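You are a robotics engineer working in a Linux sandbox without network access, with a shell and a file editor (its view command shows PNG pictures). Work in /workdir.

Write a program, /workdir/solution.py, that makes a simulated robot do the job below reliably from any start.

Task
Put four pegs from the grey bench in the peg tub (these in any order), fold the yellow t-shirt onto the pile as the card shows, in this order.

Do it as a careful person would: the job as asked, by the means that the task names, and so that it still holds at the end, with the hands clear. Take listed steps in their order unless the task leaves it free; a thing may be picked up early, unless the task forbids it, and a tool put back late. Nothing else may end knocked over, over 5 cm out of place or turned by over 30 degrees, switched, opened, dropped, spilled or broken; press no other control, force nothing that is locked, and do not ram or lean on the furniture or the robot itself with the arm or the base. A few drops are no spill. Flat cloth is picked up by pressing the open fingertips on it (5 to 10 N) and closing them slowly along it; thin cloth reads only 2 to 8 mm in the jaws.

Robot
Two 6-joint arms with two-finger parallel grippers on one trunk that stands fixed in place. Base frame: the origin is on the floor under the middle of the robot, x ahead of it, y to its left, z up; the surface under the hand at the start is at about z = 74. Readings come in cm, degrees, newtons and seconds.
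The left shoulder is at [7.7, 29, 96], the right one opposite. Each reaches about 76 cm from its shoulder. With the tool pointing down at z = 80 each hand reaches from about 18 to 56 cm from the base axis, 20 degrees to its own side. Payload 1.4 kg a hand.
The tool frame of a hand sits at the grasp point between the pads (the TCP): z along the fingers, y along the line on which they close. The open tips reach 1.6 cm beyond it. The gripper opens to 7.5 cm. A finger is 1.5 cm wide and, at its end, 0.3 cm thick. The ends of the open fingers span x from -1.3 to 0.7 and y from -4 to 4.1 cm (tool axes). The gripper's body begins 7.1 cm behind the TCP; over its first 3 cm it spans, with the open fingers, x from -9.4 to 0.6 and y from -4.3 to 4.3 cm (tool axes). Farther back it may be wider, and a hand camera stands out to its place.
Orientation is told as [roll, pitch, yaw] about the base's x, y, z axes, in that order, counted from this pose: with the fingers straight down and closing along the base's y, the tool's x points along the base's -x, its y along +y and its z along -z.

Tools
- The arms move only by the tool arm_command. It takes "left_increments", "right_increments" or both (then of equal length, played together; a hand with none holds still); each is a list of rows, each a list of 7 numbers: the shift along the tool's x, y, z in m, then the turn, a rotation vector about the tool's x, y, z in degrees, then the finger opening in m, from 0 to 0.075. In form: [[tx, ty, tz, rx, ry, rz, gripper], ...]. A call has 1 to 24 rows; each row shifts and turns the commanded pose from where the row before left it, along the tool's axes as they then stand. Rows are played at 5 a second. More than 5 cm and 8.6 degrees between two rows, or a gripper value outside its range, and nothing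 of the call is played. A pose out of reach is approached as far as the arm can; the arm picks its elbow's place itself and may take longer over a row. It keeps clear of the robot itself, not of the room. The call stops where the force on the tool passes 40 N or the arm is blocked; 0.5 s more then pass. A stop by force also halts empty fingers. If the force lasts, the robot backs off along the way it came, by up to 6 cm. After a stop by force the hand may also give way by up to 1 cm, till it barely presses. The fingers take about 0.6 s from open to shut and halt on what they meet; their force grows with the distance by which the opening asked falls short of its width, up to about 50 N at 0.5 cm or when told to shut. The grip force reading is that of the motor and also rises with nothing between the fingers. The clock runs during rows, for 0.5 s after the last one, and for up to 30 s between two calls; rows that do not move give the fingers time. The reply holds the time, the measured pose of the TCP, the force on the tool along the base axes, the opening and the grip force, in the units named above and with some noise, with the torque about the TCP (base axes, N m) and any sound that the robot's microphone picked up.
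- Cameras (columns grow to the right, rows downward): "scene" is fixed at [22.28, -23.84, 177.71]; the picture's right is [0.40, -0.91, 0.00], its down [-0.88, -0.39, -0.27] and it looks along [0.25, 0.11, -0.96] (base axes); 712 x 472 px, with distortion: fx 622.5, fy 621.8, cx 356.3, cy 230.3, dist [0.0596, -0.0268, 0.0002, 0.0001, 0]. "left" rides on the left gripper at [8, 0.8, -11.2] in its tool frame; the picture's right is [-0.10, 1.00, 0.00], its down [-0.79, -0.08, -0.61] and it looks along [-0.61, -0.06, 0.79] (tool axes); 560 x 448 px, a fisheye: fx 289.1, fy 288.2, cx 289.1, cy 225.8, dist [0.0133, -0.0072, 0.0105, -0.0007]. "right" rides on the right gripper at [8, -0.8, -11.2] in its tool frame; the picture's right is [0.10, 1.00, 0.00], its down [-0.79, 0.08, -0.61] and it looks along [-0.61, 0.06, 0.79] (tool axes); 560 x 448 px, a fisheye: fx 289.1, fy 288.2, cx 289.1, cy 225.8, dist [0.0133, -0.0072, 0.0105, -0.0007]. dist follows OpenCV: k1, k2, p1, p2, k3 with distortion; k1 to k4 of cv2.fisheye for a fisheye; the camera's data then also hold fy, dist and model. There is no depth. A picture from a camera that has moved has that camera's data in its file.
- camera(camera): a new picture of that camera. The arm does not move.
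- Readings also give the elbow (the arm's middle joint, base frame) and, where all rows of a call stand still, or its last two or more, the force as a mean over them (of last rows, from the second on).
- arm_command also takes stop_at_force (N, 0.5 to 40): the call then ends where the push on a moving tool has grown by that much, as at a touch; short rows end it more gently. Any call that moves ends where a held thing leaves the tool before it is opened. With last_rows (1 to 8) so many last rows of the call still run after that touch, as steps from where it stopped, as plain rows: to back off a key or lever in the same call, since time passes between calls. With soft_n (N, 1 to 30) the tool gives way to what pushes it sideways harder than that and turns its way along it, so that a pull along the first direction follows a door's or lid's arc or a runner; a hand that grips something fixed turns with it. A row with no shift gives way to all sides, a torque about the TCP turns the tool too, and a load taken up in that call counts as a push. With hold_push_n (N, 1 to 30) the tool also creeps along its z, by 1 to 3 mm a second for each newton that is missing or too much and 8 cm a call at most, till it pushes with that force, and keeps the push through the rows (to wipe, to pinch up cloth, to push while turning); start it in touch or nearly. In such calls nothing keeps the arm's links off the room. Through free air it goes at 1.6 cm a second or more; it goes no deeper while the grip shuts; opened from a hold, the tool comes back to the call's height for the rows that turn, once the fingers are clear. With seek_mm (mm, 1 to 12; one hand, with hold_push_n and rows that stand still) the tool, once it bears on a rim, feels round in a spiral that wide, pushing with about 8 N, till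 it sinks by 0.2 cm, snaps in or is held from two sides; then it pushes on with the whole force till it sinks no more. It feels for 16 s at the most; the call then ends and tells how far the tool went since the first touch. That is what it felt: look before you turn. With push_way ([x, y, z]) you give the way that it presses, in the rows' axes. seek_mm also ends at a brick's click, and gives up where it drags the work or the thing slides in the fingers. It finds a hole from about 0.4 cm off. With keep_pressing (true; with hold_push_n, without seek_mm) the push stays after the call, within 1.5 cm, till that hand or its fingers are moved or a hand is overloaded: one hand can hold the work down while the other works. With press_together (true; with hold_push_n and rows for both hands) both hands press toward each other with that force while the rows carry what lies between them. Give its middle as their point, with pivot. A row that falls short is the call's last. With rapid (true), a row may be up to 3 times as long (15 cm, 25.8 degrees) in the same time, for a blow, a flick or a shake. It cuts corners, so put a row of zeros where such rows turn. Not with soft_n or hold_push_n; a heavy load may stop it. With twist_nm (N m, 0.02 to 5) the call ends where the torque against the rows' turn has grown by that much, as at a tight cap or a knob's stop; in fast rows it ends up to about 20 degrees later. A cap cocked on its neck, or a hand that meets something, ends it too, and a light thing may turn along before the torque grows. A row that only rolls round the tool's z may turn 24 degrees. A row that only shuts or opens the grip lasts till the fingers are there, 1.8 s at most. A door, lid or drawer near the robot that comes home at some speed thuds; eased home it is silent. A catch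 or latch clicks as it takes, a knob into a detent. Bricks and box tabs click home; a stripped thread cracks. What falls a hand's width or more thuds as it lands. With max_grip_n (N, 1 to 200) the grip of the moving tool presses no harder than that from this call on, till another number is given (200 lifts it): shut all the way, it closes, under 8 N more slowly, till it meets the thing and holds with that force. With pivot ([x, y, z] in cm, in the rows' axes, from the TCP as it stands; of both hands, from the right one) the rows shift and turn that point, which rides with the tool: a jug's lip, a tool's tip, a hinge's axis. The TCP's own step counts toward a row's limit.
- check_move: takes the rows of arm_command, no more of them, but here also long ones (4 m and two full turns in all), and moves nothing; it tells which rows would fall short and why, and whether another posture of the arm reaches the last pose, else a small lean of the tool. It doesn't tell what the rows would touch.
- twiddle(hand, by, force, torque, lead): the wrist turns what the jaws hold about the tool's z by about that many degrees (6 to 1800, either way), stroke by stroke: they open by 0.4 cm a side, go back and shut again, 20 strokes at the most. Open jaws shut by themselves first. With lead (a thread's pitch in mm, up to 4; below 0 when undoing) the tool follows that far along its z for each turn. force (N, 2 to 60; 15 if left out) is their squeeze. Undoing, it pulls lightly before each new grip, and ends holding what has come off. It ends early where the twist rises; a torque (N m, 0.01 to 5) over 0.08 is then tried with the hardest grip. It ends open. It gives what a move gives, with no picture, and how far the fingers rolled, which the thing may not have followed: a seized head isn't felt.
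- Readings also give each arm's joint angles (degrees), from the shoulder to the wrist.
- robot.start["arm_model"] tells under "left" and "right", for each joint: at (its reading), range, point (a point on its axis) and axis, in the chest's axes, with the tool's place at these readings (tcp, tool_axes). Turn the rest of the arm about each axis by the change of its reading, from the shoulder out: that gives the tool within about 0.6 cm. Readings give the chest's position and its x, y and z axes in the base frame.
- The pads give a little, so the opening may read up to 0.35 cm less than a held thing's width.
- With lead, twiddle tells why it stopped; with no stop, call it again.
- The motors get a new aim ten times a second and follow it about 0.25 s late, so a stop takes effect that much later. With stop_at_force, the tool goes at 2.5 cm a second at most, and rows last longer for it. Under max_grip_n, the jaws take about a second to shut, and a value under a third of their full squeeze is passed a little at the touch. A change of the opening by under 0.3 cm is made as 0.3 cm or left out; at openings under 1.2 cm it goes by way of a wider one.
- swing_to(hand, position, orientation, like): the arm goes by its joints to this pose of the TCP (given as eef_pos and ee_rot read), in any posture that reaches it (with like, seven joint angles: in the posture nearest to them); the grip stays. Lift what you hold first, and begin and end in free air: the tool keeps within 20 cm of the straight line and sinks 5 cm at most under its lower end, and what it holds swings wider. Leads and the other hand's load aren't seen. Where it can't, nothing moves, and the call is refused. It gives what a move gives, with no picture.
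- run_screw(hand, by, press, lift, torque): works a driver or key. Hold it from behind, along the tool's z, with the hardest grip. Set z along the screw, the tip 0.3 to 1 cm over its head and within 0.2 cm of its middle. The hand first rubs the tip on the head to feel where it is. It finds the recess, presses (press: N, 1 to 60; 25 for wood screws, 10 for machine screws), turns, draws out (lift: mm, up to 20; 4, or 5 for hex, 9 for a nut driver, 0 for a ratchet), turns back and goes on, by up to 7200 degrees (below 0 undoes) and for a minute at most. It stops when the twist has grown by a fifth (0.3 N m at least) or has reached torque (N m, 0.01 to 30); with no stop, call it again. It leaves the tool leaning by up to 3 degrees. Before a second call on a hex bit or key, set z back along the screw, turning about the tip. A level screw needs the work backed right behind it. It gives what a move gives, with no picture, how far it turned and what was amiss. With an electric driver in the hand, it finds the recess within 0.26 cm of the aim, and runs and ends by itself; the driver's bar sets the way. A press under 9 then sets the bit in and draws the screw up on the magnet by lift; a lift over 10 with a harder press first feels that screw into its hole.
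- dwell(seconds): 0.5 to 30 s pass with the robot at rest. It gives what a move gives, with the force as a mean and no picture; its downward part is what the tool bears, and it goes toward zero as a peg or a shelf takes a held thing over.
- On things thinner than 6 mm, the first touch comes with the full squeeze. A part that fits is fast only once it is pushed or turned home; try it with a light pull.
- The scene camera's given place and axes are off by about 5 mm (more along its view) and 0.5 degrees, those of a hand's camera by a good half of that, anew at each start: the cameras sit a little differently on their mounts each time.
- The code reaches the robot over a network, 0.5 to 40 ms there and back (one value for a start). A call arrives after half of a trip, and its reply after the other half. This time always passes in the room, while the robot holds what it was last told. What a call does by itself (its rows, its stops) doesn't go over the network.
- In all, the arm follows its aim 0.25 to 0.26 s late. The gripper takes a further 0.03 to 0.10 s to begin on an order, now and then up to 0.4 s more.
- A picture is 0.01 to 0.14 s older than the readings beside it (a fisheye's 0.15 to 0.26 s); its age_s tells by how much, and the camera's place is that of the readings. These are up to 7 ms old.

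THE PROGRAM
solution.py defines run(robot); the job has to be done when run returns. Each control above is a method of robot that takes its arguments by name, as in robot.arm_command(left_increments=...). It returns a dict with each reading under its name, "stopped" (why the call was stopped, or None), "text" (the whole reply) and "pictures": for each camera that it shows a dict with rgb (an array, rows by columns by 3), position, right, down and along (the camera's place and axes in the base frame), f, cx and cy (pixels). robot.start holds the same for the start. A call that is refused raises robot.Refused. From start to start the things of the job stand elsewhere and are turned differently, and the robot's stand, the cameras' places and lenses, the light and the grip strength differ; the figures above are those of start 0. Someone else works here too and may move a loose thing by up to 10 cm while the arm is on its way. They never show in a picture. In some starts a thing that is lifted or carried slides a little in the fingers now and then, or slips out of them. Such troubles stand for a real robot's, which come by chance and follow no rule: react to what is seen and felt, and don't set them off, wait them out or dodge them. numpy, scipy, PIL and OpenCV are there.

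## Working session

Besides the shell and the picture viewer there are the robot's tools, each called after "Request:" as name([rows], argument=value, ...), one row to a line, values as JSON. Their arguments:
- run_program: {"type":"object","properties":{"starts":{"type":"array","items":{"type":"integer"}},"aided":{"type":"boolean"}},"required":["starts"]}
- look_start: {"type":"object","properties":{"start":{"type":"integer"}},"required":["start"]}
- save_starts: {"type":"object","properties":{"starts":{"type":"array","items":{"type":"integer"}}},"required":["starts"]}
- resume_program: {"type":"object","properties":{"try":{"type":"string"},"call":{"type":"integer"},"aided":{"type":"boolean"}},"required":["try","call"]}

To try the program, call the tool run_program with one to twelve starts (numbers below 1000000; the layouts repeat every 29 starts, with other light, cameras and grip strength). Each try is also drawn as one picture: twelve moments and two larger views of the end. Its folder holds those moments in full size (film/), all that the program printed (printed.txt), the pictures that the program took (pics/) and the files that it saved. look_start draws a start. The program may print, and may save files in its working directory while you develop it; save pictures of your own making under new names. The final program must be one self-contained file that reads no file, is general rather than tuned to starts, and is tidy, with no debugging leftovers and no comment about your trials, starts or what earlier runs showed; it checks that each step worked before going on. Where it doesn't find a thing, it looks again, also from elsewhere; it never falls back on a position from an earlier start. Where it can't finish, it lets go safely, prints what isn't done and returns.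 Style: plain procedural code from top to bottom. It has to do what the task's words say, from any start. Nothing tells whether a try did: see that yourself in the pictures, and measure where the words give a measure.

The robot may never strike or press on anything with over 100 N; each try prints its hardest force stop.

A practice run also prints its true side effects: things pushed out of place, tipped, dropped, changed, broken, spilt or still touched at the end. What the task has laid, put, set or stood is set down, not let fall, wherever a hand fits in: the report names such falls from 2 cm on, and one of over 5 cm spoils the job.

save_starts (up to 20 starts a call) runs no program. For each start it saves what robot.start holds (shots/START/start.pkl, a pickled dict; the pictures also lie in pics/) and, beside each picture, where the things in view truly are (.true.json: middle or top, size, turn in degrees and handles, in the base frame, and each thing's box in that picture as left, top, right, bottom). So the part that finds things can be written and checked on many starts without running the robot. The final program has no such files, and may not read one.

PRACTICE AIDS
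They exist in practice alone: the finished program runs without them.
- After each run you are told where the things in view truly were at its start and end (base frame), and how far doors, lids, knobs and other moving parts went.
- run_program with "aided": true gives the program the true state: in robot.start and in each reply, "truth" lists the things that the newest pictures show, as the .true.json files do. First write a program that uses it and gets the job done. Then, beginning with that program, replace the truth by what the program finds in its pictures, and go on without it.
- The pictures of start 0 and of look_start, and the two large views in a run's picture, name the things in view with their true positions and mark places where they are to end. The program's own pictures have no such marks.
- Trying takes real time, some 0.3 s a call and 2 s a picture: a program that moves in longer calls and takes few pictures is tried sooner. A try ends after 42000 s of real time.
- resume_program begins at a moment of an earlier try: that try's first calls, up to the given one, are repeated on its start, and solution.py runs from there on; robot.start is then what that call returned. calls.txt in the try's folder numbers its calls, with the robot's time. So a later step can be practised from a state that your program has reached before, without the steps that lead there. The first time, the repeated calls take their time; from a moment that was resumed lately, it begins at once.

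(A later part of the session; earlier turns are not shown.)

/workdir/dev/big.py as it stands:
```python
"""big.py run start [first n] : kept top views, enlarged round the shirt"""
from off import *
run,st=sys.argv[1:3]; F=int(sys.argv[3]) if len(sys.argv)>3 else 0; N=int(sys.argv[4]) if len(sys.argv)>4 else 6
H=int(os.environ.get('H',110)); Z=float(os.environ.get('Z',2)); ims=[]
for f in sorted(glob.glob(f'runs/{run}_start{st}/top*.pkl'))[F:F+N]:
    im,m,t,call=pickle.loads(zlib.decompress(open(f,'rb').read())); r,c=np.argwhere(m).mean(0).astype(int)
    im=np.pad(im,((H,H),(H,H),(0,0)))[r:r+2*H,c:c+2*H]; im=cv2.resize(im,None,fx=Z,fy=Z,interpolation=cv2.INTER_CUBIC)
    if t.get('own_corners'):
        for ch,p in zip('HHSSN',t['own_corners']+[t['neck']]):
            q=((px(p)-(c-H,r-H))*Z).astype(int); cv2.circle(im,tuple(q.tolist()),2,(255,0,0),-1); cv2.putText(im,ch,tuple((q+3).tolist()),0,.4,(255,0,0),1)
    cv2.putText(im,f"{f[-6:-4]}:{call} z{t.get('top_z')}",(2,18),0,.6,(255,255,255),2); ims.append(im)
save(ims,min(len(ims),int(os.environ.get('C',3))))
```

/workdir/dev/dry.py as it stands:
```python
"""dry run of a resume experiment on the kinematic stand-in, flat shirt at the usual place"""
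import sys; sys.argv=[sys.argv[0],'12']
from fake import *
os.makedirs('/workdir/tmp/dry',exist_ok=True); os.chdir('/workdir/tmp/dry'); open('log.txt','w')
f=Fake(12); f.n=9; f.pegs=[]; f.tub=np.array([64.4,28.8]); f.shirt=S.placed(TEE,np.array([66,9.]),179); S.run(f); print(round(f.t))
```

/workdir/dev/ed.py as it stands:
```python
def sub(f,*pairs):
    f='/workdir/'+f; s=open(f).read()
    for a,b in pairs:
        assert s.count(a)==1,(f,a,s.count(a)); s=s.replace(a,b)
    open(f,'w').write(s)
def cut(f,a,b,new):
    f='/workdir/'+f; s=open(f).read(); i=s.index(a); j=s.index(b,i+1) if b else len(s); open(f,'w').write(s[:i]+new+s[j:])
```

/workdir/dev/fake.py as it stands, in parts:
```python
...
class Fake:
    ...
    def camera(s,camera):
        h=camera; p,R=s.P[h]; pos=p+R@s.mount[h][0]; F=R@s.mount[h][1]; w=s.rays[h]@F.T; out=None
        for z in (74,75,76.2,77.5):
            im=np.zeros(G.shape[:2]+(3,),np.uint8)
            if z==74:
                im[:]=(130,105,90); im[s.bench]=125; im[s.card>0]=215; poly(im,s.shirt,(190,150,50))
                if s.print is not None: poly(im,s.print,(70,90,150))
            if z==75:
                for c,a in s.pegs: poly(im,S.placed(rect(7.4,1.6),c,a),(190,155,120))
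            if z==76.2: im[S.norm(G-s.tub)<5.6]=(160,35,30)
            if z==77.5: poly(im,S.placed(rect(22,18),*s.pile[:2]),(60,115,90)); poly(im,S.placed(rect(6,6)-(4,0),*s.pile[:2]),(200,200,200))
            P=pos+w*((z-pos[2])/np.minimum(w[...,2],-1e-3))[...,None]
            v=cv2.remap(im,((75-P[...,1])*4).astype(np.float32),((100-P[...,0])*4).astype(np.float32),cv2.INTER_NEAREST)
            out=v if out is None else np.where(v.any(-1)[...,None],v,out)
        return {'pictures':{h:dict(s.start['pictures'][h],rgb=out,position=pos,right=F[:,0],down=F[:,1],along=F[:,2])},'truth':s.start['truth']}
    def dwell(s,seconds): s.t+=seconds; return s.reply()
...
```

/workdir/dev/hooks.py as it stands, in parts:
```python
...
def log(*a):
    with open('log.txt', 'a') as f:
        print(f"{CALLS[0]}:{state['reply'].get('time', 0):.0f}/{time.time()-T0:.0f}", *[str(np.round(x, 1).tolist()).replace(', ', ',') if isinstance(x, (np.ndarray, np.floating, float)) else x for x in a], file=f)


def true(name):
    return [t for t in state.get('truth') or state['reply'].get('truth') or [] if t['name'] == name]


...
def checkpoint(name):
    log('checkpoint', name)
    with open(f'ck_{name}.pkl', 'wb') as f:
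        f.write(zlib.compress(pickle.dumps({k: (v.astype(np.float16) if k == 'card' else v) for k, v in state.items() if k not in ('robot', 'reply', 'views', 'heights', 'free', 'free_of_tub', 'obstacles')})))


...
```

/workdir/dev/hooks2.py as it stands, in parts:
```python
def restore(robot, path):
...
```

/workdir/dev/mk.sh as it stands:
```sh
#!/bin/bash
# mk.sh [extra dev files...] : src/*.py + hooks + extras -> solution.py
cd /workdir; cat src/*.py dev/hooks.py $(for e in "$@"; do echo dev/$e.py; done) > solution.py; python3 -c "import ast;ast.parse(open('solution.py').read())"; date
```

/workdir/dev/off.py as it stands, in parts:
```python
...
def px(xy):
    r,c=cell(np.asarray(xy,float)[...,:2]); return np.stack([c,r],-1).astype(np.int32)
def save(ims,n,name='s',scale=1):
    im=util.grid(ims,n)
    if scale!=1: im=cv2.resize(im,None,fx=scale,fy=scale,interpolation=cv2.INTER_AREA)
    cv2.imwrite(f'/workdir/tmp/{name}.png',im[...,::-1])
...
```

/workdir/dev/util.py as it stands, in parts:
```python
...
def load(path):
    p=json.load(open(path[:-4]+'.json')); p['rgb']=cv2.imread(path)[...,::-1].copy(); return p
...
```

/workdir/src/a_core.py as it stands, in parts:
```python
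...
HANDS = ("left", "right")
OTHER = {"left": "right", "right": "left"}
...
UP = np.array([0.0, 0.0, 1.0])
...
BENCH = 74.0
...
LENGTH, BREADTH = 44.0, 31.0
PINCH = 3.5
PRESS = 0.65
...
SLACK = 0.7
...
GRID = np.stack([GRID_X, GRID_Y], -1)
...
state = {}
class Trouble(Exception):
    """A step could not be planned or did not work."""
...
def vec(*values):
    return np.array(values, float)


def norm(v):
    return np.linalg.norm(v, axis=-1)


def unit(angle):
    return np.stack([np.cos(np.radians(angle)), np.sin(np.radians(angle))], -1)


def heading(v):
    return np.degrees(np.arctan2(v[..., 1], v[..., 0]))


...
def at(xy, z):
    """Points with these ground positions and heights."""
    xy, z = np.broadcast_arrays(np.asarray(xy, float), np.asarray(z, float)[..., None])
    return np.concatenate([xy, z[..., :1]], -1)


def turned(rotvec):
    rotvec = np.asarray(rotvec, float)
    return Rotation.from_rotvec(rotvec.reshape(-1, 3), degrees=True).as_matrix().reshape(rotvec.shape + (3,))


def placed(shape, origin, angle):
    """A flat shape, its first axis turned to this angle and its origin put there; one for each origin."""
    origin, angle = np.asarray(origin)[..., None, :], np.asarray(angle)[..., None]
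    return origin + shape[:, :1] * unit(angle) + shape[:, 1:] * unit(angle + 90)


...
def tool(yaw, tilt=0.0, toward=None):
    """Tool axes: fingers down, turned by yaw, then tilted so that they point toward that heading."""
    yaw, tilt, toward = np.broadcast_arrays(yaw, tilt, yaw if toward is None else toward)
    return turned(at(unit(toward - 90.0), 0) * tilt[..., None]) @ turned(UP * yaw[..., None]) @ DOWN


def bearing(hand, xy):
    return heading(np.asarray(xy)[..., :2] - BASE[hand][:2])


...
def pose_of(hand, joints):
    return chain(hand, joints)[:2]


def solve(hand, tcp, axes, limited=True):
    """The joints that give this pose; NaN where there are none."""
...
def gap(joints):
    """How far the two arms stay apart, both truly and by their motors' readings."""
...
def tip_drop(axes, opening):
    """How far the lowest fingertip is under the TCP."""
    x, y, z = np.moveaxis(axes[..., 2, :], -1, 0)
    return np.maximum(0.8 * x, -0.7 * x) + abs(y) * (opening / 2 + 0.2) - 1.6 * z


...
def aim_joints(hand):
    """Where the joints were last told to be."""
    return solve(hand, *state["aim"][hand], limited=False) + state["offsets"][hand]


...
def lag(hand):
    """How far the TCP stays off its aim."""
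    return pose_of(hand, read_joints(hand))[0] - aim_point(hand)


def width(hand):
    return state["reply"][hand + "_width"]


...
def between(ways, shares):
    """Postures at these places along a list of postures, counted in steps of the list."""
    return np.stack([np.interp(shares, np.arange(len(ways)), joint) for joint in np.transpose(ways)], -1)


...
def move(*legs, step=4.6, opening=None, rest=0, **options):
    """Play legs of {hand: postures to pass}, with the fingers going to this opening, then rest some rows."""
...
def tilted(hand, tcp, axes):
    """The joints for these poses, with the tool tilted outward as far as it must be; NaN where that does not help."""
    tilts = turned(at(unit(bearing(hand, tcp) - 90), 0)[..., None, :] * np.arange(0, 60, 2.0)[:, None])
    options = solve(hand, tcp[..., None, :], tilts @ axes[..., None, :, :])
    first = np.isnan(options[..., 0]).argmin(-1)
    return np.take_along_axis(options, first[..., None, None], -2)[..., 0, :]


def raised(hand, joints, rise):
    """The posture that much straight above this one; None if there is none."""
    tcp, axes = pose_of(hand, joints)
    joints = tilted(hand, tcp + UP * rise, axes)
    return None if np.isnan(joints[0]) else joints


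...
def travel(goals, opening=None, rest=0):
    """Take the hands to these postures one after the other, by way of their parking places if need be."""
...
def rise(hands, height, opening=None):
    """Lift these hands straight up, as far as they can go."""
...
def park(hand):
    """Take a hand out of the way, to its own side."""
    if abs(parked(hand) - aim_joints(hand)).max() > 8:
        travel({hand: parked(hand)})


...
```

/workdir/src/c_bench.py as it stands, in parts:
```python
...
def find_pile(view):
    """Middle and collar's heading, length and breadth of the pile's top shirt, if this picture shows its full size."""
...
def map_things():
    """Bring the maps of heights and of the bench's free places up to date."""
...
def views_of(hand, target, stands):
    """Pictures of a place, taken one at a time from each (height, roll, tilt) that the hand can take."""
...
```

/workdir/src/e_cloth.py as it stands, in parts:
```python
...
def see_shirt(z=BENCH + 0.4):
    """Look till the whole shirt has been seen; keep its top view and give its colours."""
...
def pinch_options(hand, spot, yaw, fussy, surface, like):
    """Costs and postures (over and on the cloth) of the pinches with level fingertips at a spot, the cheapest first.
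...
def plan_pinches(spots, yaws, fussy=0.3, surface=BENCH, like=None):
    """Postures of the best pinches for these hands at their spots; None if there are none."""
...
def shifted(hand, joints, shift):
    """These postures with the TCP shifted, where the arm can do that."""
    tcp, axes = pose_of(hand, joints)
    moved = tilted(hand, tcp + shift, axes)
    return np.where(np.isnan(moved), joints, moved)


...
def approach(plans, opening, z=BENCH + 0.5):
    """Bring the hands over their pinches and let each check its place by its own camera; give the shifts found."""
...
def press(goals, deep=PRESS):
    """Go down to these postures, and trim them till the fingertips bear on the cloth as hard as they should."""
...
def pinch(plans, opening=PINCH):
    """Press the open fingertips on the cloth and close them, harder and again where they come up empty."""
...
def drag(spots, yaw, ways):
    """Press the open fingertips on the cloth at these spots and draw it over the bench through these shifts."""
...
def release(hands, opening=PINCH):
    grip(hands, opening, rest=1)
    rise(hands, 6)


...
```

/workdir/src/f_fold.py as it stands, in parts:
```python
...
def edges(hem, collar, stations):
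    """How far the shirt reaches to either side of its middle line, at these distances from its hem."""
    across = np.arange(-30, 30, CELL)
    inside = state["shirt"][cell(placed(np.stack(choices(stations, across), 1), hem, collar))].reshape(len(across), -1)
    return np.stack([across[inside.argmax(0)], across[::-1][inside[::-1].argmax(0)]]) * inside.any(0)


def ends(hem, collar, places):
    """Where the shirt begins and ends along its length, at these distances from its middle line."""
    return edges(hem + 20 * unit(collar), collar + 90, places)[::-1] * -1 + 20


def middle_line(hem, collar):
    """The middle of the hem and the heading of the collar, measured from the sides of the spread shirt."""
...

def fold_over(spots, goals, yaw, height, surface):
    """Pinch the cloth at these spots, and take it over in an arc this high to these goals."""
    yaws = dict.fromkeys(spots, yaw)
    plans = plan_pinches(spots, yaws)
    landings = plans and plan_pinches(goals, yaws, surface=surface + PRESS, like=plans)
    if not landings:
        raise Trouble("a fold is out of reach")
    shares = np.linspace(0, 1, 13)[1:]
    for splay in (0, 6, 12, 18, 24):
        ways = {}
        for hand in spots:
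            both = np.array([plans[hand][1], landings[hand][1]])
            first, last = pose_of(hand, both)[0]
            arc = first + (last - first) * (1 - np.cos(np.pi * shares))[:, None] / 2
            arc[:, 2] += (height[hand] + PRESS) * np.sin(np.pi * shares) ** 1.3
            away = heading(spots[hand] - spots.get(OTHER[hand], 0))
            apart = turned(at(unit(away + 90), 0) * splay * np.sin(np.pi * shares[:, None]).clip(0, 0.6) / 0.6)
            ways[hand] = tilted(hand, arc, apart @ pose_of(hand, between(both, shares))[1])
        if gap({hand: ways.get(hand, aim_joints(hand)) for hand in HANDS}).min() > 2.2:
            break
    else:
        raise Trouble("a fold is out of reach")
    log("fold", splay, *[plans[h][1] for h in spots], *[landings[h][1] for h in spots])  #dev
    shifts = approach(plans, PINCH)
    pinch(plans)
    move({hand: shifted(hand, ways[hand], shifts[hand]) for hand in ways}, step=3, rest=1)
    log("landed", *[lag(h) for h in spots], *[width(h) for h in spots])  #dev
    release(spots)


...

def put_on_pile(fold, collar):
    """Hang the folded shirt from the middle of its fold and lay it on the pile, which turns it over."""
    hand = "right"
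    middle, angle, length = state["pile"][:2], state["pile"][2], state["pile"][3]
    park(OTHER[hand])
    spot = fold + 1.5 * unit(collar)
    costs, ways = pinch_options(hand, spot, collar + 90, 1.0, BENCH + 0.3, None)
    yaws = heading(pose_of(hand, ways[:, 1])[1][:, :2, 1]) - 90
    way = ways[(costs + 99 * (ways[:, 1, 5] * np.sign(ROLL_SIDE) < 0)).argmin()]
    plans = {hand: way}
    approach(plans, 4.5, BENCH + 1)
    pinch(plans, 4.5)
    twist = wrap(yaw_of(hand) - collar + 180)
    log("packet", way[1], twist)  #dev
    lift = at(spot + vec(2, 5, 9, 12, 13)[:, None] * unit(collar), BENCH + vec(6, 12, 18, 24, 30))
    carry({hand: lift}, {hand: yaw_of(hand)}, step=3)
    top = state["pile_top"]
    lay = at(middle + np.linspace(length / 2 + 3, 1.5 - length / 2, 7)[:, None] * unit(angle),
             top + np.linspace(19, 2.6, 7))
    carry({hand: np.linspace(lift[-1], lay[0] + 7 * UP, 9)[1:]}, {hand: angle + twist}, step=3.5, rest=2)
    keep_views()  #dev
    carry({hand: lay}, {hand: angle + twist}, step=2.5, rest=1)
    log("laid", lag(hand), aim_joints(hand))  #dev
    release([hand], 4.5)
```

View /workdir/runs/021_start12/film.png

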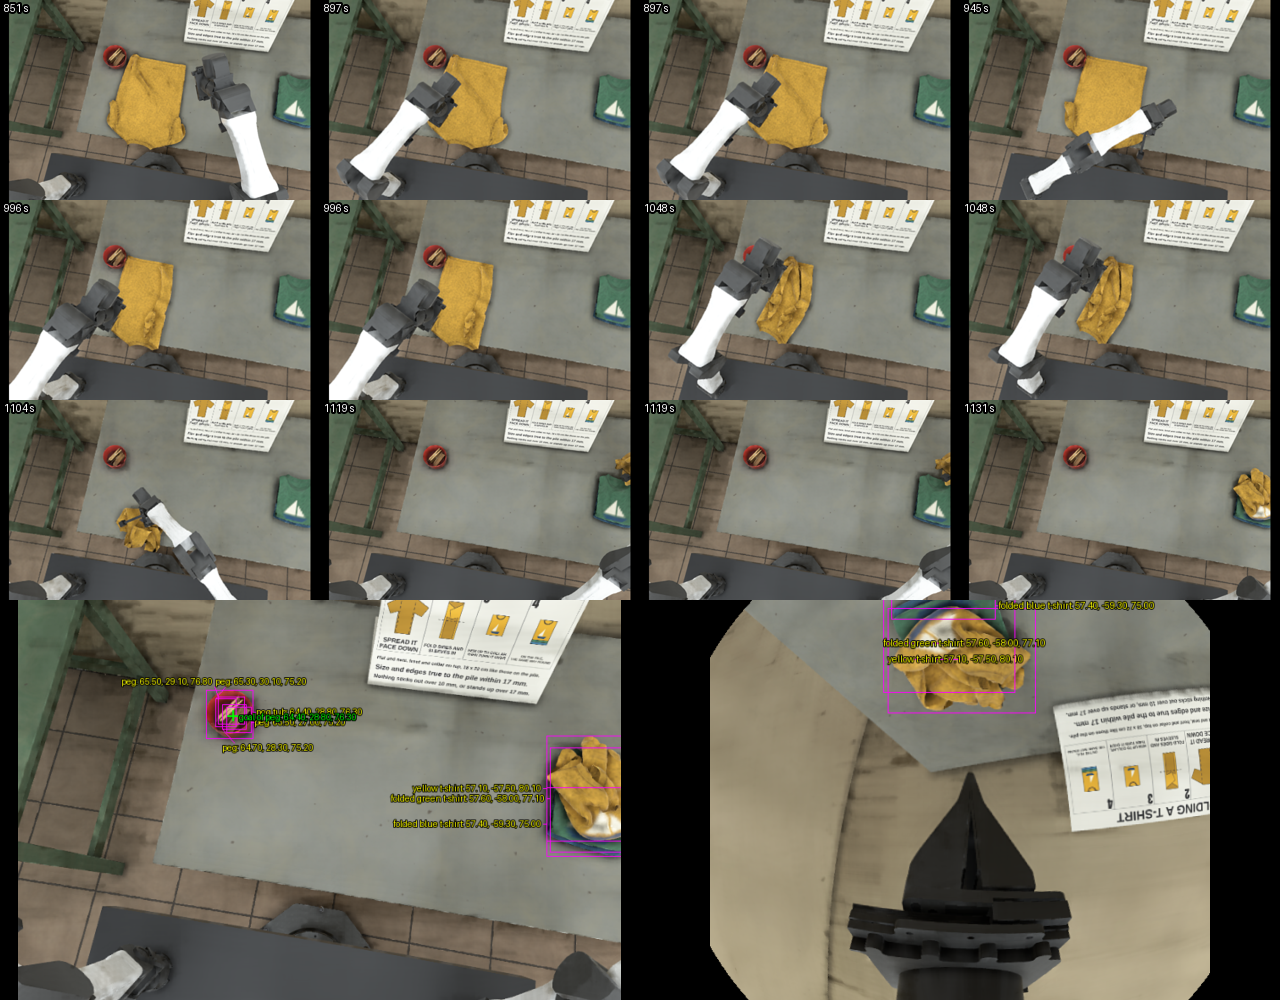

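```bash
cd /workdir && python3 - <<'EOF'
import sys; sys.path.insert(0,'dev')
from ed import *
cut('src/f_fold.py','def fold_over','def put_on_pile','''def arc(shift, height, landing):
    """Shifts along an arc of this height that ends this far above the bench."""
    shares = np.linspace(0, 1, 13)[1:]
    return at(shift * (1 - np.cos(np.pi * shares))[:, None] / 2, height * np.sin(np.pi * shares) ** 1.3 + landing * shares)


def take_cloth(spots, paths, yaw):
    """Pinch the cloth at these spots, take it through these shifts and let it go."""
    yaws = dict.fromkeys(spots, yaw)
    plans = plan_pinches(spots, yaws, fussy=1)
    landings = plans and plan_pinches({hand: spots[hand] + paths[hand][-1, :2] for hand in spots}, yaws, like=plans)
    if not landings:
        raise Trouble("a fold is out of reach")
    for splay in (0, 6, 12, 18, 24):
        ways = {}
        for hand, path in paths.items():
            both = np.array([plans[hand][1], landings[hand][1]])
            first, last = pose_of(hand, both)[0]
            shares = np.linspace(0, 1, len(path) + 1)[1:]
            points = first + path + (last - first - at(path[-1, :2], 0)) * shares[:, None] + PRESS * UP
            away = heading(spots[hand] - spots.get(OTHER[hand], 0))
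            apart = turned(at(unit(away + 90), 0) * splay * np.sin(np.pi * shares[:, None]).clip(0, 0.6) / 0.6)
            ways[hand] = tilted(hand, points, apart @ pose_of(hand, between(both, shares))[1])
        if gap({hand: ways.get(hand, aim_joints(hand)) for hand in HANDS}).min() > 2.2:
            break
    else:
        raise Trouble("a fold is out of reach")
    log("fold", splay, *[plans[h][1] for h in spots], *[landings[h][1] for h in spots])  #dev
    shifts = approach(plans, PINCH)
    pinch(plans)
    move({hand: shifted(hand, ways[hand], shifts[hand]) for hand in ways}, step=3, rest=1)
    log("landed", *[lag(h) for h in spots], *[width(h) for h in spots])  #dev
    release(spots)


def take_by_one(spot, path, yaw):
    """The same with whichever hand has it easier."""
    hand = min(HANDS, key=lambda hand: sum(pinch_options(hand, place, yaw, 1, BENCH, None)[0].min(initial=999)
                                           for place in (spot, spot + path[-1, :2])))
    log("take", hand, spot, path[-1])  #dev
    park(OTHER[hand])
    take_cloth({hand: spot}, {hand: path}, yaw)


def reach_of(hem, collar, side, stations):
    return abs(edges(hem, collar, stations)[int(side > 0)])


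def free_sleeve(hem, collar, side):
    """Lift a sleeve that is rolled under till its end hangs, and lay it down outward."""
    outer = reach_of(hem, collar, side, np.arange(29, 35.0)).mean()
    inward, height = np.array([[1, 5], [2, 10], [5, 6.5], [7.5, 3], [4, 1.5], [0, 0.5], [-1, 0.3]]).T
    take_by_one(placed(vec(32, side * (outer - 1.5))[None], hem, collar)[0],
                at(inward[:, None] * unit(collar - 90 * side), height), collar)


def fold_edge(hem, collar, side, station, line):
    """Take the shirt's side, at this distance from the hem, over a fold this far from the middle line."""
    outer = reach_of(hem, collar, side, station + vec(0, 1, 2)).mean()
    flap = max(outer, BREADTH / 2) - 1.1 - PINCH / 2 - line
    spot, goal = placed(np.array([[station, side * (outer - 1.1)], [station, side * (line - flap + SLACK)]]), hem, collar)
    take_by_one(spot, arc(goal - spot, 0.8 * flap, 0.4), collar)


def fold_hem(hem, collar):
    """Fold the hem up to the collar."""
    sides = edges(hem, collar, np.arange(1.5, 4)).mean(1) + (1, -1)
    spots = placed(np.stack([vec(1.3, 1.3), sides], 1), hem, collar)
    log("hem fold", sides, spots)  #dev
    take_cloth(dict(zip(HANDS, spots)), dict.fromkeys(HANDS, arc((LENGTH - 5.5) * unit(collar), 15, 1.2)), collar)


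''')
EOF
cat > dev/y1.py <<'EOF'


def run(robot):
    restore(robot, '/workdir/runs/016_start12/ck_pegs.pkl')
    try:
        state["shirt"] = norm(GRID - (45, 8)) < 5
        see_shirt()
        hem, collar = middle_line(vec(66, 8), 180); log('line', hem, collar)
        park('left')
        drag({'right': placed(vec(17, 12)[None], hem, collar)[0]}, collar, {'right': vec(2, 4, 6)[:, None] * unit(collar + 90)})
        see_shirt()
        hem, collar = middle_line(hem, collar); log('line', hem, collar)
        for side in (1, -1):
            for _ in range(2):
                if reach_of(hem, collar, side, np.arange(28, 37.0)).max() < 22:
                    free_sleeve(hem, collar, side)
                    see_shirt(); log('edges', edges(hem, collar, np.arange(2, 40, 6.)))
                    hem, collar = middle_line(hem, collar); log('line', hem, collar)
        for side, (station, line) in itertools.product((1, -1), ((31, 9), (2, 8))):
            fold_edge(hem, collar, side, station, line)
            see_shirt(); log('edges', edges(hem, collar, np.arange(2, 40, 6.)))
        checkpoint('sides')
        fold_hem(hem, collar)
        see_shirt(BENCH + 1); log('edges', edges(hem, collar, np.arange(22, 44, 3.)), ends(hem, collar, np.arange(-8, 9, 4.)))
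        checkpoint('hem')
        put_on_pile(hem + ends(hem, collar, np.arange(-4, 5.))[0].mean() * unit(collar), collar)
        state["shirt"] = norm(GRID - state["pile"][:2]) < 5
        see_shirt(state["pile_top"] + 1)
    except Exception:
        log(traceback.format_exc())
    pickle.dump(state.get("views"), open("views.pkl", "wb"))
EOF
sed -i "s/        h=camera; p,R=s.P\[h\]/        h=camera.replace('scene','left'); p,R=s.P[h]/" dev/fake.py
dev/mk.sh hooks2 y1; python3 dev/dry.py; cut -c1-220 tmp/dry/log.txt | grep -v "press\|edges\|seen\|shut\|shifts\|landed" | tail -n +3
```

```text
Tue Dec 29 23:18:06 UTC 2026
264
15:18/1 line [63.3,10.9] 180.9
22:25/1 dragged [0.0,-0.0,0.5]
40:46/2 line [63.2,11.0] 181.6
40:46/2 take right [32.9,-11.7] [-0.7,23.2,0.4]
40:46/2 fold 0 [30.5,38.4,110.0,31.6,90.0,28.8] [53.6,71.6,44.5,63.9,90.0,52.0]
67:78/4 take left [61.6,-2.5] [-0.3,9.4,0.4]
68:82/4 fold 0 [-35.6,75.6,44.1,21.8,64.7,-28.2] [-24.9,72.9,43.4,36.4,77.1,-23.4]
95:111/5 take left [31.7,31.4] [0.6,-22.2,0.4]
96:114/5 fold 0 [2.9,29.2,127.3,23.5,90.0,1.3] [-33.9,39.5,108.0,32.5,90.0,-35.5]
121:140/7 take left [60.9,23.7] [0.2,-8.7,0.4]
122:143/7 fold 0 [-11.1,50.8,101.8,-21.3,72.5,-14.8] [-16.8,70.8,46.1,41.7,78.8,-26.3]
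149:171/8 checkpoint sides
149:171/8 hem fold [-12.8,13.6] [[61.6,23.8],[62.3,-2.6]]
149:171/8 fold 0 [-14.1,55.6,86.7,-0.0,57.8,-34.5] [28.9,75.5,40.3,31.3,105.6,22.6] [-7.2,25.4,139.7,24.3,97.5,-38.2] [45.6,43.3,104.5,41.0,81.7,43.3]
177:206/9 checkpoint hem
184:213/9 packet [37.5,80.7,36.0,15.5,94.4,3.9] 31.4
189:224/10 laid [0.0,-0.0,0.0] [-27.3,74.5,27.4,78.1,90.0,-56.5]
```

Request:
resume_program(try="016_start12", call=729, aided=true)

```text
start 12: the program ran to its end; ended at 1292 s after 278 calls; force stops 0; side effects: none; picture: runs/022_start12/film.png
truly, at the start (base frame, cm): peg middle [41.0, -2.9, 74.8], turned 29.0 degrees; peg tub middle [68.2, 3.5, 76.3], turned -162.0 degrees; peg middle [46.5, -10.3, 74.8], turned 172.0 degrees; peg middle [42.1, 7.0, 74.8], turned 8.0 degrees; peg middle [45.5, 14.6, 74.8], turned -25.0 degrees; yellow t-shirt middle [53.2, -33.0, 76.2], its own corners (two of the hem, then the upper outer ends) [[47.9, -34.6, 74.3], [53.7, -32.4, 74.2], [55.7, -39.5, 74.1], [50.3, -21.0, 74.2]], the middle of its top edge [58.2, -30.0, 74.2], 22% lying open
truly, at the end (base frame, cm): peg middle [65.3, 30.1, 75.2], turned -31.0 degrees; peg tub middle [64.4, 28.8, 76.3], turned -168.0 degrees; peg middle [64.7, 28.3, 75.2], turned 153.0 degrees; peg middle [65.5, 29.1, 76.8], turned -32.0 degrees; peg middle [63.5, 27.0, 75.2], turned -26.0 degrees; yellow t-shirt middle [58.8, -57.6, 80.0], its own corners (two of the hem, then the upper outer ends) [[63.2, -56.8, 78.3], [69.2, -61.6, 78.7], [67.9, -66.0, 77.9], [69.6, -53.0, 78.9]], the middle of its top edge [63.2, -53.4, 81.4], 26% lying open; folded green t-shirt middle [57.6, -58.0, 77.1], turned -95.0 degrees; folded blue t-shirt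 middle [57.4, -59.3, 75.0], turned -98.0 degrees
```

```bash
cd /workdir; cut -c1-200 runs/022_start12/log.txt | grep -v "press\|shifts"; C=4 Z=1.6 H=105 python3 dev/big.py 022 12 0 12
```

```text
1:854/1 resync stopped in row 1 (left hand): the force on the tool changed by as much as was asked; the commanded pose now lies on the row's line, as far along as the tool got
1:854/1 lag [0.0,0.0,0.0] [0.0,0.0,0.0]
15:875/19 seen 1 area 1238 0.8 77.3
15:875/19 line [65.8,9.6] 178.7
21:883/38 dragged [0.3,0.8,0.2]
40:913/73 seen 2 area 1297 0.9 77.2
40:913/73 line [65.7,6.0] 178.5
40:913/73 take right [33.2,-10.3] [-0.0,-1.0,0.3]
41:916/75 fold 0 [31.7,39.8,107.4,32.9,90.0,33.2] [30.4,38.9,109.0,32.1,90.0,31.9]
47:929/150 shut 0.6
48:932/183 landed [0.4,0.4,-0.1] 0.4
69:968/224 seen 3 area 1251 0.9 77.0
69:968/224 edges [[-13.8,-14.5,-15.0,-14.8,-18.8,-17.2,-10.0],[15.8,16.0,15.8,15.8,17.0,20.0,14.0]]
69:968/224 line [64.9,5.3] 177.9
69:968/224 take right [32.3,-11.2] [-0.0,-1.0,0.3]
69:968/224 fold 0 [31.2,37.8,111.3,31.0,90.0,33.4] [29.9,36.9,112.9,30.2,90.0,32.0]
75:978/356 shut 0.4
76:981/398 landed [0.4,0.0,0.1] 0.4
97:1017/449 seen 4 area 1235 0.8 77.3
97:1017/450 edges [[-13.8,-14.5,-14.5,-14.0,-18.0,-16.5,-7.5],[15.5,15.8,15.5,15.8,20.2,20.2,13.0]]
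97:1017/450 line [64.7,5.1] 180.2
97:1017/450 take left [32.6,20.9] [-0.0,1.0,0.3]
98:1020/452 fold 0 [-16.3,32.4,121.4,26.2,90.0,-16.5] [-14.6,32.0,122.1,25.9,90.0,-14.8]
104:1032/557 shut 0.3
105:1035/594 landed [0.1,-0.1,0.2] 0.3
120:1054/637 seen 5 area 1231 0.9 77.4
120:1054/637 edges [[-14.8,-15.8,-15.8,-15.5,-17.0,-16.8,-11.8],[15.2,15.0,15.0,14.8,16.5,18.0,14.0]]
120:1054/637 line [64.2,5.2] 179.0
120:1054/637 take left [32.4,20.7] [0.0,1.0,0.3]
121:1057/639 fold 0 [-16.9,32.3,121.6,26.1,90.0,-15.9] [-15.2,31.9,122.3,25.8,90.0,-14.1]
128:1070/757 shut 0.5
129:1073/783 landed [0.1,-0.1,0.1] 0.5
144:1091/821 seen 6 area 1233 0.9 77.7
144:1091/821 edges [[-15.5,-16.0,-16.2,-16.2,-17.2,-17.0,-13.0],[14.5,14.5,14.5,14.5,16.8,18.5,14.8]]
144:1091/821 line [63.4,6.4] 180.1
144:1091/821 take right [32.5,-11.3] [-0.0,14.8,0.4]
144:1091/821 fold 0 [31.2,38.1,110.6,31.3,90.0,31.1] [47.4,54.8,78.1,47.1,90.0,47.3]
151:1104/941 shut 0.5
152:1106/976 landed [0.2,0.4,0.6] 0.5
168:1130/1031 seen 7 area 999 0.7 77.7
168:1130/1031 edges [[-14.2,-15.2,-15.2,-15.2,-17.0,-16.5,-11.0],[13.8,12.2,10.5,9.2,8.8,9.0,8.8]]
168:1130/1031 take right [61.5,-6.0] [-0.0,8.3,0.4]
168:1130/1031 fold 0 [25.6,74.6,40.0,37.9,102.4,22.4] [34.8,76.9,39.9,26.7,112.4,27.2]
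175:1143/1133 shut 0.5
176:1144/1160 landed [-0.1,0.1,0.3] 0.5
191:1165/1200 seen 8 area 972 0.7 77.6
191:1165/1200 edges [[-13.8,-14.8,-15.2,-15.0,-17.5,-16.5,-11.2],[6.5,9.0,10.0,10.2,9.5,9.5,8.5]]
191:1165/1200 take left [32.4,21.8] [0.0,-10.3,0.4]
191:1165/1200 fold 0 [-14.9,31.8,122.6,25.7,90.0,-15.1] [-31.1,37.9,111.0,31.1,90.0,-31.2]
197:1173/1227 shut 0.4
198:1175/1241 landed [0.3,-0.2,0.1] 0.4
212:1190/1290 seen 9 area 740 0.5 77.5
212:1190/1290 edges [[-11.8,-10.0,-9.5,-8.8,-9.2,-9.0,-9.0],[6.8,9.0,10.0,10.2,9.2,9.0,8.0]]
212:1190/1290 take left [61.4,16.6] [0.0,-6.1,0.4]
212:1190/1290 fold 0 [-14.2,73.4,40.5,45.7,84.9,-13.4] [-20.9,71.3,45.9,37.4,80.6,-18.9]
219:1202/1441 shut 0.4
220:1204/1477 landed [0.1,-0.0,0.5] 0.4
237:1222/1526 seen 10 area 672 0.5 78.0
237:1222/1526 edges [[-6.5,-6.8,-8.5,-8.8,-9.2,-9.0,-9.0],[5.8,8.5,9.5,9.8,9.0,8.8,8.0]]
237:1222/1526 checkpoint sides
237:1222/1526 hem fold [-5.5,4.8] [[62.1,11.9],[62.1,1.6]]
237:1222/1527 fold 6 [-8.1,67.1,62.6,19.9,133.2,49.5] [32.0,77.5,37.9,27.7,103.6,17.3] [-37.2,13.6,164.1,-29.2,108.5,27.4] [49.8,51.0,90.2,48.6,78.6,48.7]
246:1236/1592 shut 0.3 0.3
247:1241/1688 landed [0.4,-0.4,0.1] [0.2,0.4,0.3] 0.3 0.3
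256:1253/1744 seen 11 area 285 0.2 78.4
256:1253/1744 edges [[-0.0,-8.8,-9.2,-9.2,-9.2,-9.2,-0.0,-0.0],[0.0,9.8,10.5,10.5,10.8,10.2,0.0,0.0]] [[24.2,24.5,23.8,25.0,24.8],[38.5,38.5,38.2,38.5,38.5]]
256:1253/1744 checkpoint hem
264:1271/1834 shut 0.6
264:1271/1834 packet [43.0,55.0,77.5,46.4,87.2,112.9] -70.0
270:1284/1998 laid [0.7,0.2,-0.0] [-34.7,73.4,29.2,74.4,89.8,37.5]
278:1292/2030 seen 12 area 302 0.3 83.9
```

View /workdir/tmp/s.png

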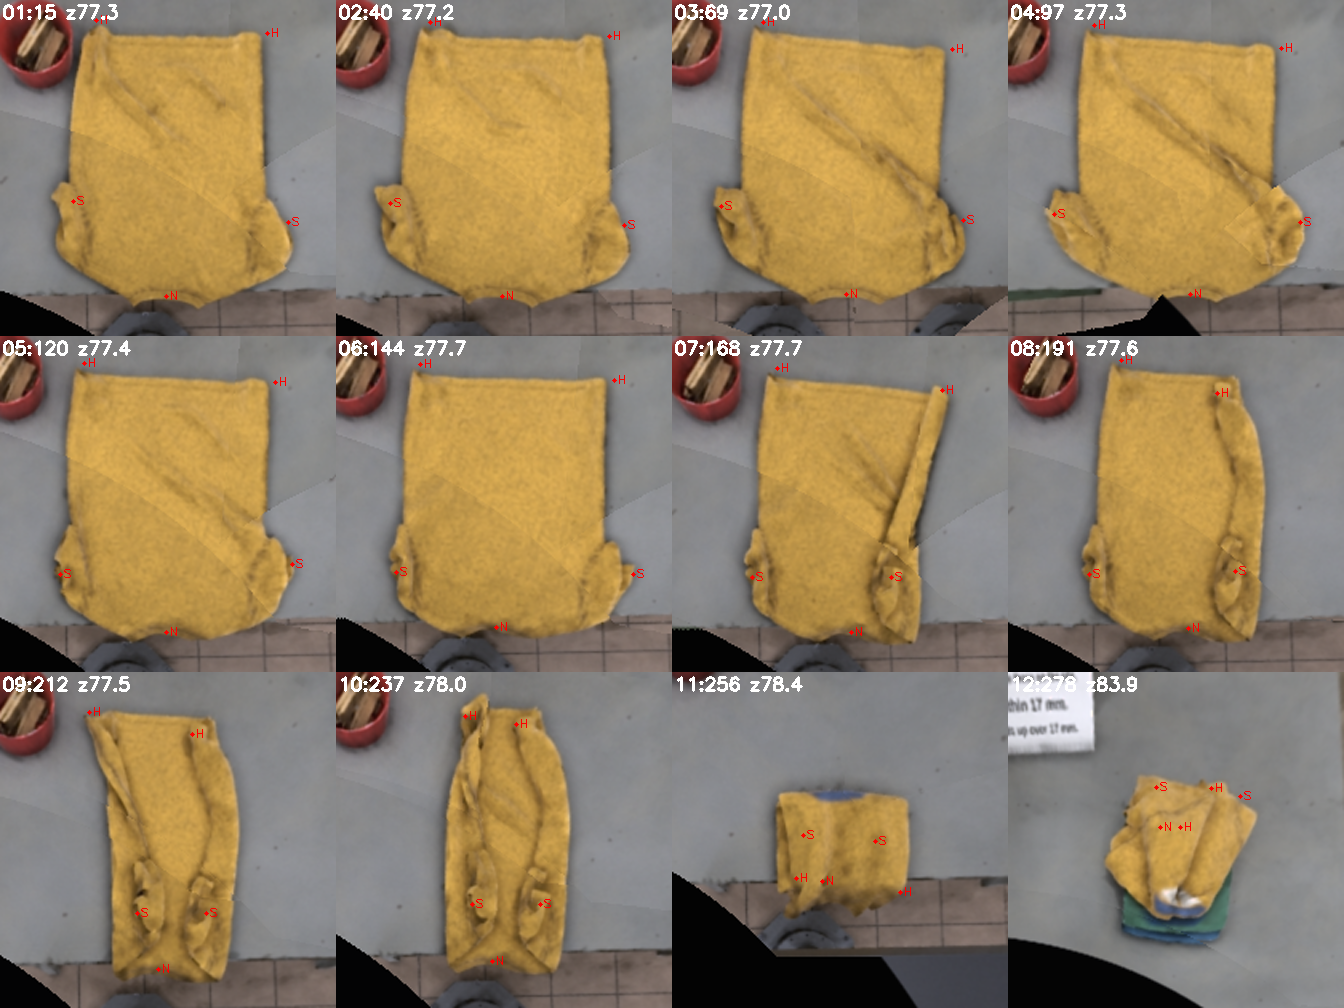

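```bash
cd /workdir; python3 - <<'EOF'
import pickle,glob,os,cv2,numpy as np,json
d='/workdir/runs/022_start12'
V=pickle.load(open(d+'/views.pkl','rb')); F=sorted(glob.glob(d+'/pics/*.png'),key=lambda f:int(os.path.basename(f).split('_')[0]))
out=[]
for f in F:
    p=json.load(open(f[:-4]+'.json'))
    if p['position'][2]<99: out.append(f); print(os.path.basename(f),np.round(p['position']),end='; ')
ims=[]
for f in out[1:7]:
    im=cv2.imread(f)[20:260,120:440]; im=cv2.resize(im,None,fx=1.35,fy=1.35,interpolation=cv2.INTER_CUBIC); cv2.putText(im,os.path.basename(f),(2,16),0,.5,(255,255,255),1); ims.append(im)
for f in F[-4:-1]:
    im=cv2.imread(f); im=cv2.resize(im,(432,324),interpolation=cv2.INTER_AREA); ims.append(im)
cv2.imwrite('/workdir/tmp/s.png',np.vstack([np.hstack(ims[i:i+3]) for i in (0,3,6)]))
EOF
```

```text
803_right.png [42.  2. 97.]; 830_right.png [ 25. -11.  97.]; 859_right.png [ 24. -12.  97.]; 889_left.png [24. 21. 96.]; 914_left.png [24. 21. 96.]; 937_right.png [ 24. -12.  97.]; 961_right.png [47. -8. 91.]; 984_left.png [24. 22. 96.]; 1007_left.png [49. 16. 93.]; 1032_left.png [57. 25. 87.]; 1034_right.png [48. -2. 89.]; 1053_right.png [35. 12. 97.]; 
```

View /workdir/tmp/s.png

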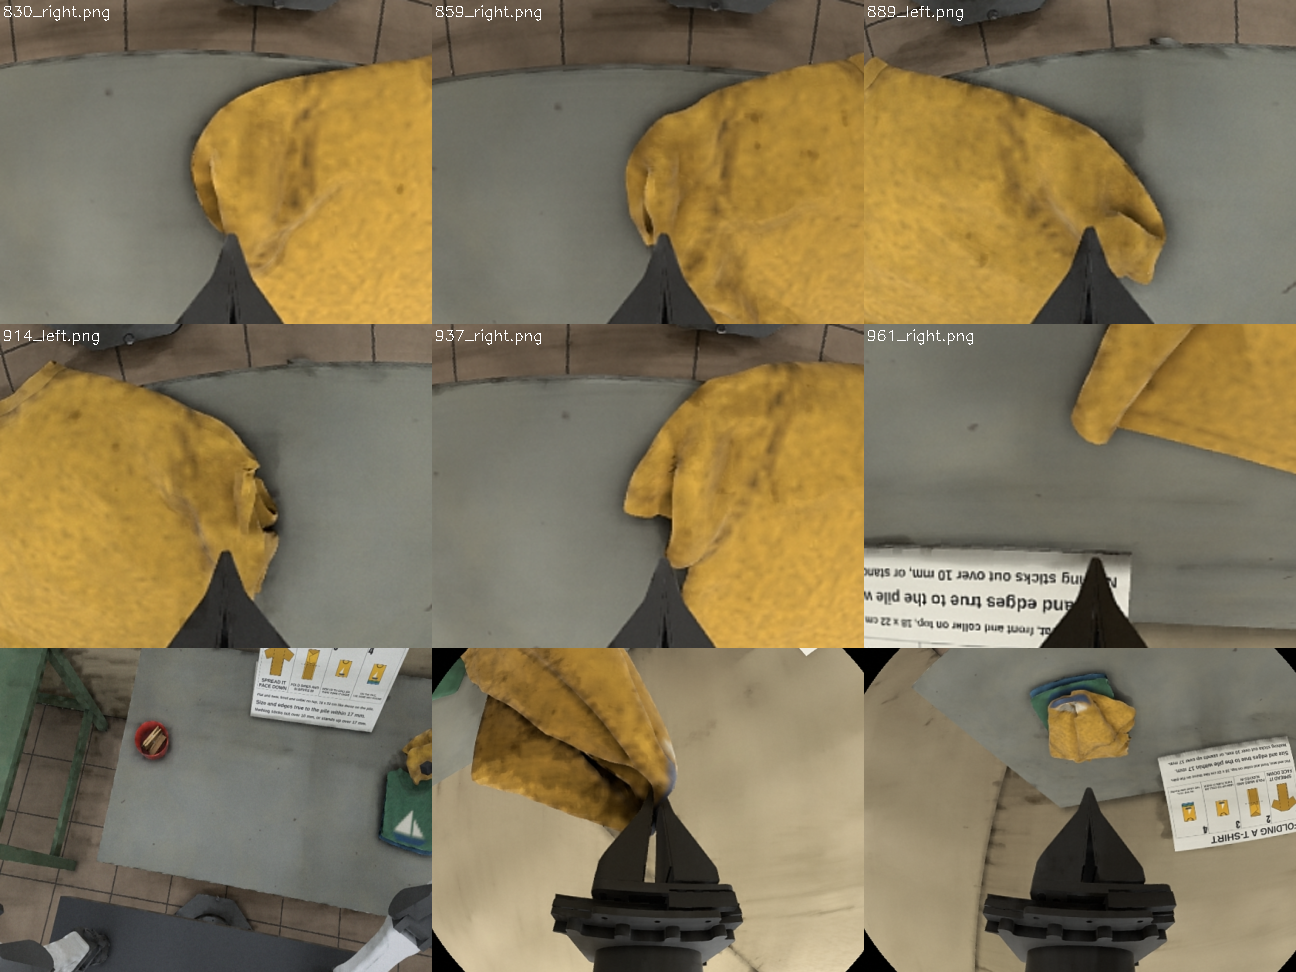

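```bash
cd /workdir && python3 - <<'EOF'
import sys; sys.path.insert(0,'dev')
from off import *
L=[]
for f in glob.glob('runs/016_start*/top*.pkl'):
    im,m,t,call=pickle.loads(zlib.decompress(open(f,'rb').read())); L.append((m.sum()/16,f,im,m,t))
L.sort(key=lambda a:-a[0]); ims=[]; H=125; Z=1.28; seen=set()
for a,f,im,m,t in L:
    key=(f.split('/')[1],round(a/25))
    if key in seen: continue
    seen.add(key); r,c=np.argwhere(m).mean(0).astype(int)
    im=cv2.resize(np.pad(im,((H,H),(H,H),(0,0)))[r:r+2*H,c:c+2*H],None,fx=Z,fy=Z,interpolation=cv2.INTER_CUBIC)
    if t.get('own_corners'):
        for ch,p in zip('HHSSN',t['own_corners']+[t['neck']]):
            q=((px(p)-(c-H,r-H))*Z).astype(int); cv2.circle(im,tuple(q.tolist()),2,(255,0,0),-1); cv2.putText(im,ch,tuple((q+3).tolist()),0,.4,(255,0,0),1)
    cv2.putText(im,f"{f[14:-4]} a{a:.0f} z{t.get('top_z')}",(2,18),0,.5,(255,255,255),1); ims.append(im)
    if len(ims)==12: break
save(ims,4)
EOF
```

```text
(no output)
```

View /workdir/tmp/s.png

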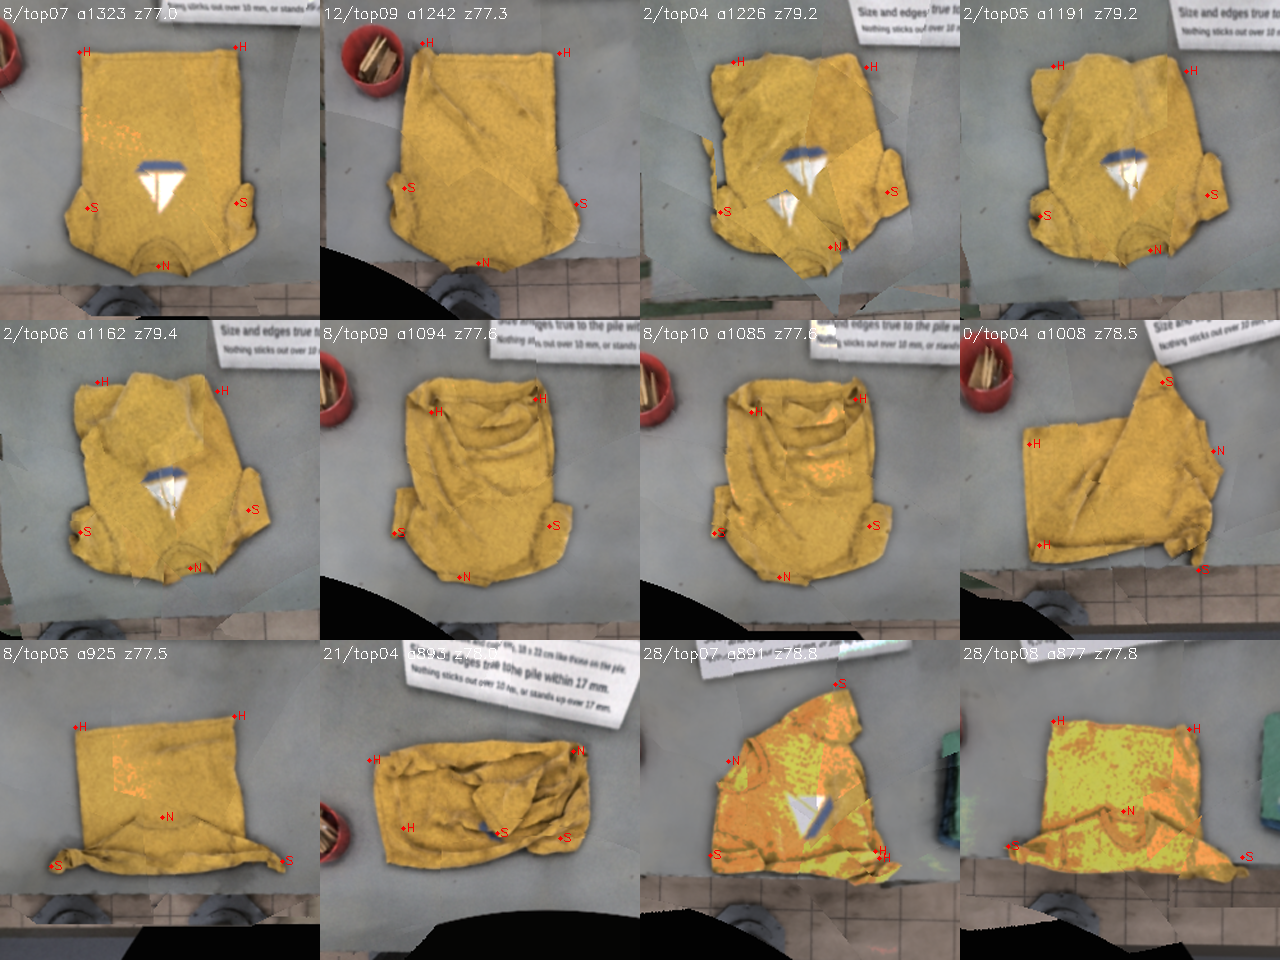

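```bash
cd /workdir
cat > dev/y2.py <<'EOF'


def tell(tag):
    view = next(views_of("right", state["pile"][:2], ((100, 0, 0), (104, 0, 0))))
    found = find_pile(view)
    if found is not None: state["pile"] = found
    map_things()
    log(tag, state["pile"], *[(np.round(t['centre'], 1).tolist(), t['yaw']) for n in ('folded green t-shirt', 'folded blue t-shirt') for t in true(n)])


def run(robot):
    restore(robot, '/workdir/runs/016_start12/ck_pegs.pkl')
    try:
        tell('start')
        for deep, shift, spin in ((0.35, (-2, 8), 0), (0.7, (-2, 8), 0), (0.5, (-2, 6), 15)):
            spot = state["pile"][:2]
            axes = tool(bearing("right", spot), np.arange(0, 40, 3.))
            ways = solve("right", at(spot - 1.6 * axes[:, :2, 2], state["pile_top"] + tip_drop(axes, 7.4) - deep), axes)
            down = ways[~np.isnan(ways[:, 0])][1]
            travel({"right": raised("right", down, 4)}, opening=7.4)
            press({"right": down}, deep)
            tcp, axes = pose_of("right", aim_joints("right"))
            k = np.linspace(0, 1, 5)[1:, None]
            move({"right": tilted("right", tcp + at(shift, 0) * k, turned(UP * spin * k) @ axes)}, step=1.5, rest=2)
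            log('dragged', lag("right"), state['reply']['right_wrist_force'])
            rise(["right"], 6)
            state["pile"] = state["pile"] + np.r_[shift, 0, 0, 0]
            tell('after')
        for far in (10, 12):
            middle, angle = state["pile"][:2], state["pile"][2]
            spot = middle + 11 * unit(angle + 90)
            path = spot + np.linspace(0, far + 2, 6)[:, None] * unit(angle - 90)
            axes = tool(angle - 90, 20)
            ways = tilted("right", at(path - 1.6 * axes[:2, 2], BENCH + 0.5 + tip_drop(axes, 7.4)), np.broadcast_to(axes, (6, 3, 3)))
            log('push', ways[0], ways[-1])
            travel({"right": raised("right", ways[0], 6)}, opening=7.4)
            move({"right": ways[:1]}, {"right": ways[1:]}, step=1.5, rest=1)
            log('pushed', lag("right"), state['reply']['right_wrist_force'])
            move({"right": ways[-2:-1]})
            rise(["right"], 6)
            state["pile"] = state["pile"] + np.r_[far * unit(angle - 90), 0, 0, 0]
            tell('after')
    except Exception:
        log(traceback.format_exc())
EOF
dev/mk.sh hooks2 y2; sed -i "s/{'pictures':{h:/{'pictures':{h:/" dev/fake.py; python3 dev/dry.py; cut -c1-200 tmp/dry/log.txt | tail -22
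```

```text
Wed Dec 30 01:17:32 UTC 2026
53
5:7/0 pile [59.0,-55.8] 167.5 23.1 18.9
5:7/0 start [59.0,-55.8,-12.5,23.1,18.9]
7:9/0 press [0.0,-0.0,0.1]
8:12/0 dragged [0.0,-0.0,0.2] [0.0, -1.2, 0.1]
12:15/1 pile [59.4,-55.6] 167.2 23.2 18.9
12:15/1 after [59.4,-55.6,-12.8,23.2,18.9]
14:18/1 press [0.0,0.0,0.5]
15:20/1 dragged [0.0,0.0,0.5] [0.0, -1.2, 0.1]
19:23/1 pile [59.4,-55.6] 167.5 23.2 18.9
19:23/1 after [59.4,-55.6,-12.5,23.2,18.9]
21:26/1 press [0.0,-0.0,0.3]
22:28/1 dragged [0.0,-0.0,0.3] [0.0, -1.2, 0.1]
26:31/1 pile [59.4,-55.6] 167.5 23.2 18.9
26:31/2 after [59.4,-55.6,-12.5,23.2,18.9]
26:31/2 push [-12.8,74.9,34.9,58.1,110.3,89.6] [-24.6,75.0,35.7,50.9,109.9,77.1]
28:37/2 pushed [0.0,-0.0,2.8] [0.0, -1.2, 0.1]
33:42/2 pile [58.8,-56.0] 167.7 23.2 19.0
33:42/2 after [58.8,-56.0,-12.3,23.2,19.0]
33:42/2 push [-13.3,76.7,30.9,62.0,110.3,88.9] [-27.0,75.1,35.7,50.0,109.7,74.3]
35:48/2 pushed [0.0,-0.0,2.8] [0.0, -1.2, 0.1]
40:53/2 pile [58.7,-56.0] 167.5 23.1 18.9
40:53/2 after [58.7,-56.0,-12.5,23.1,18.9]
```

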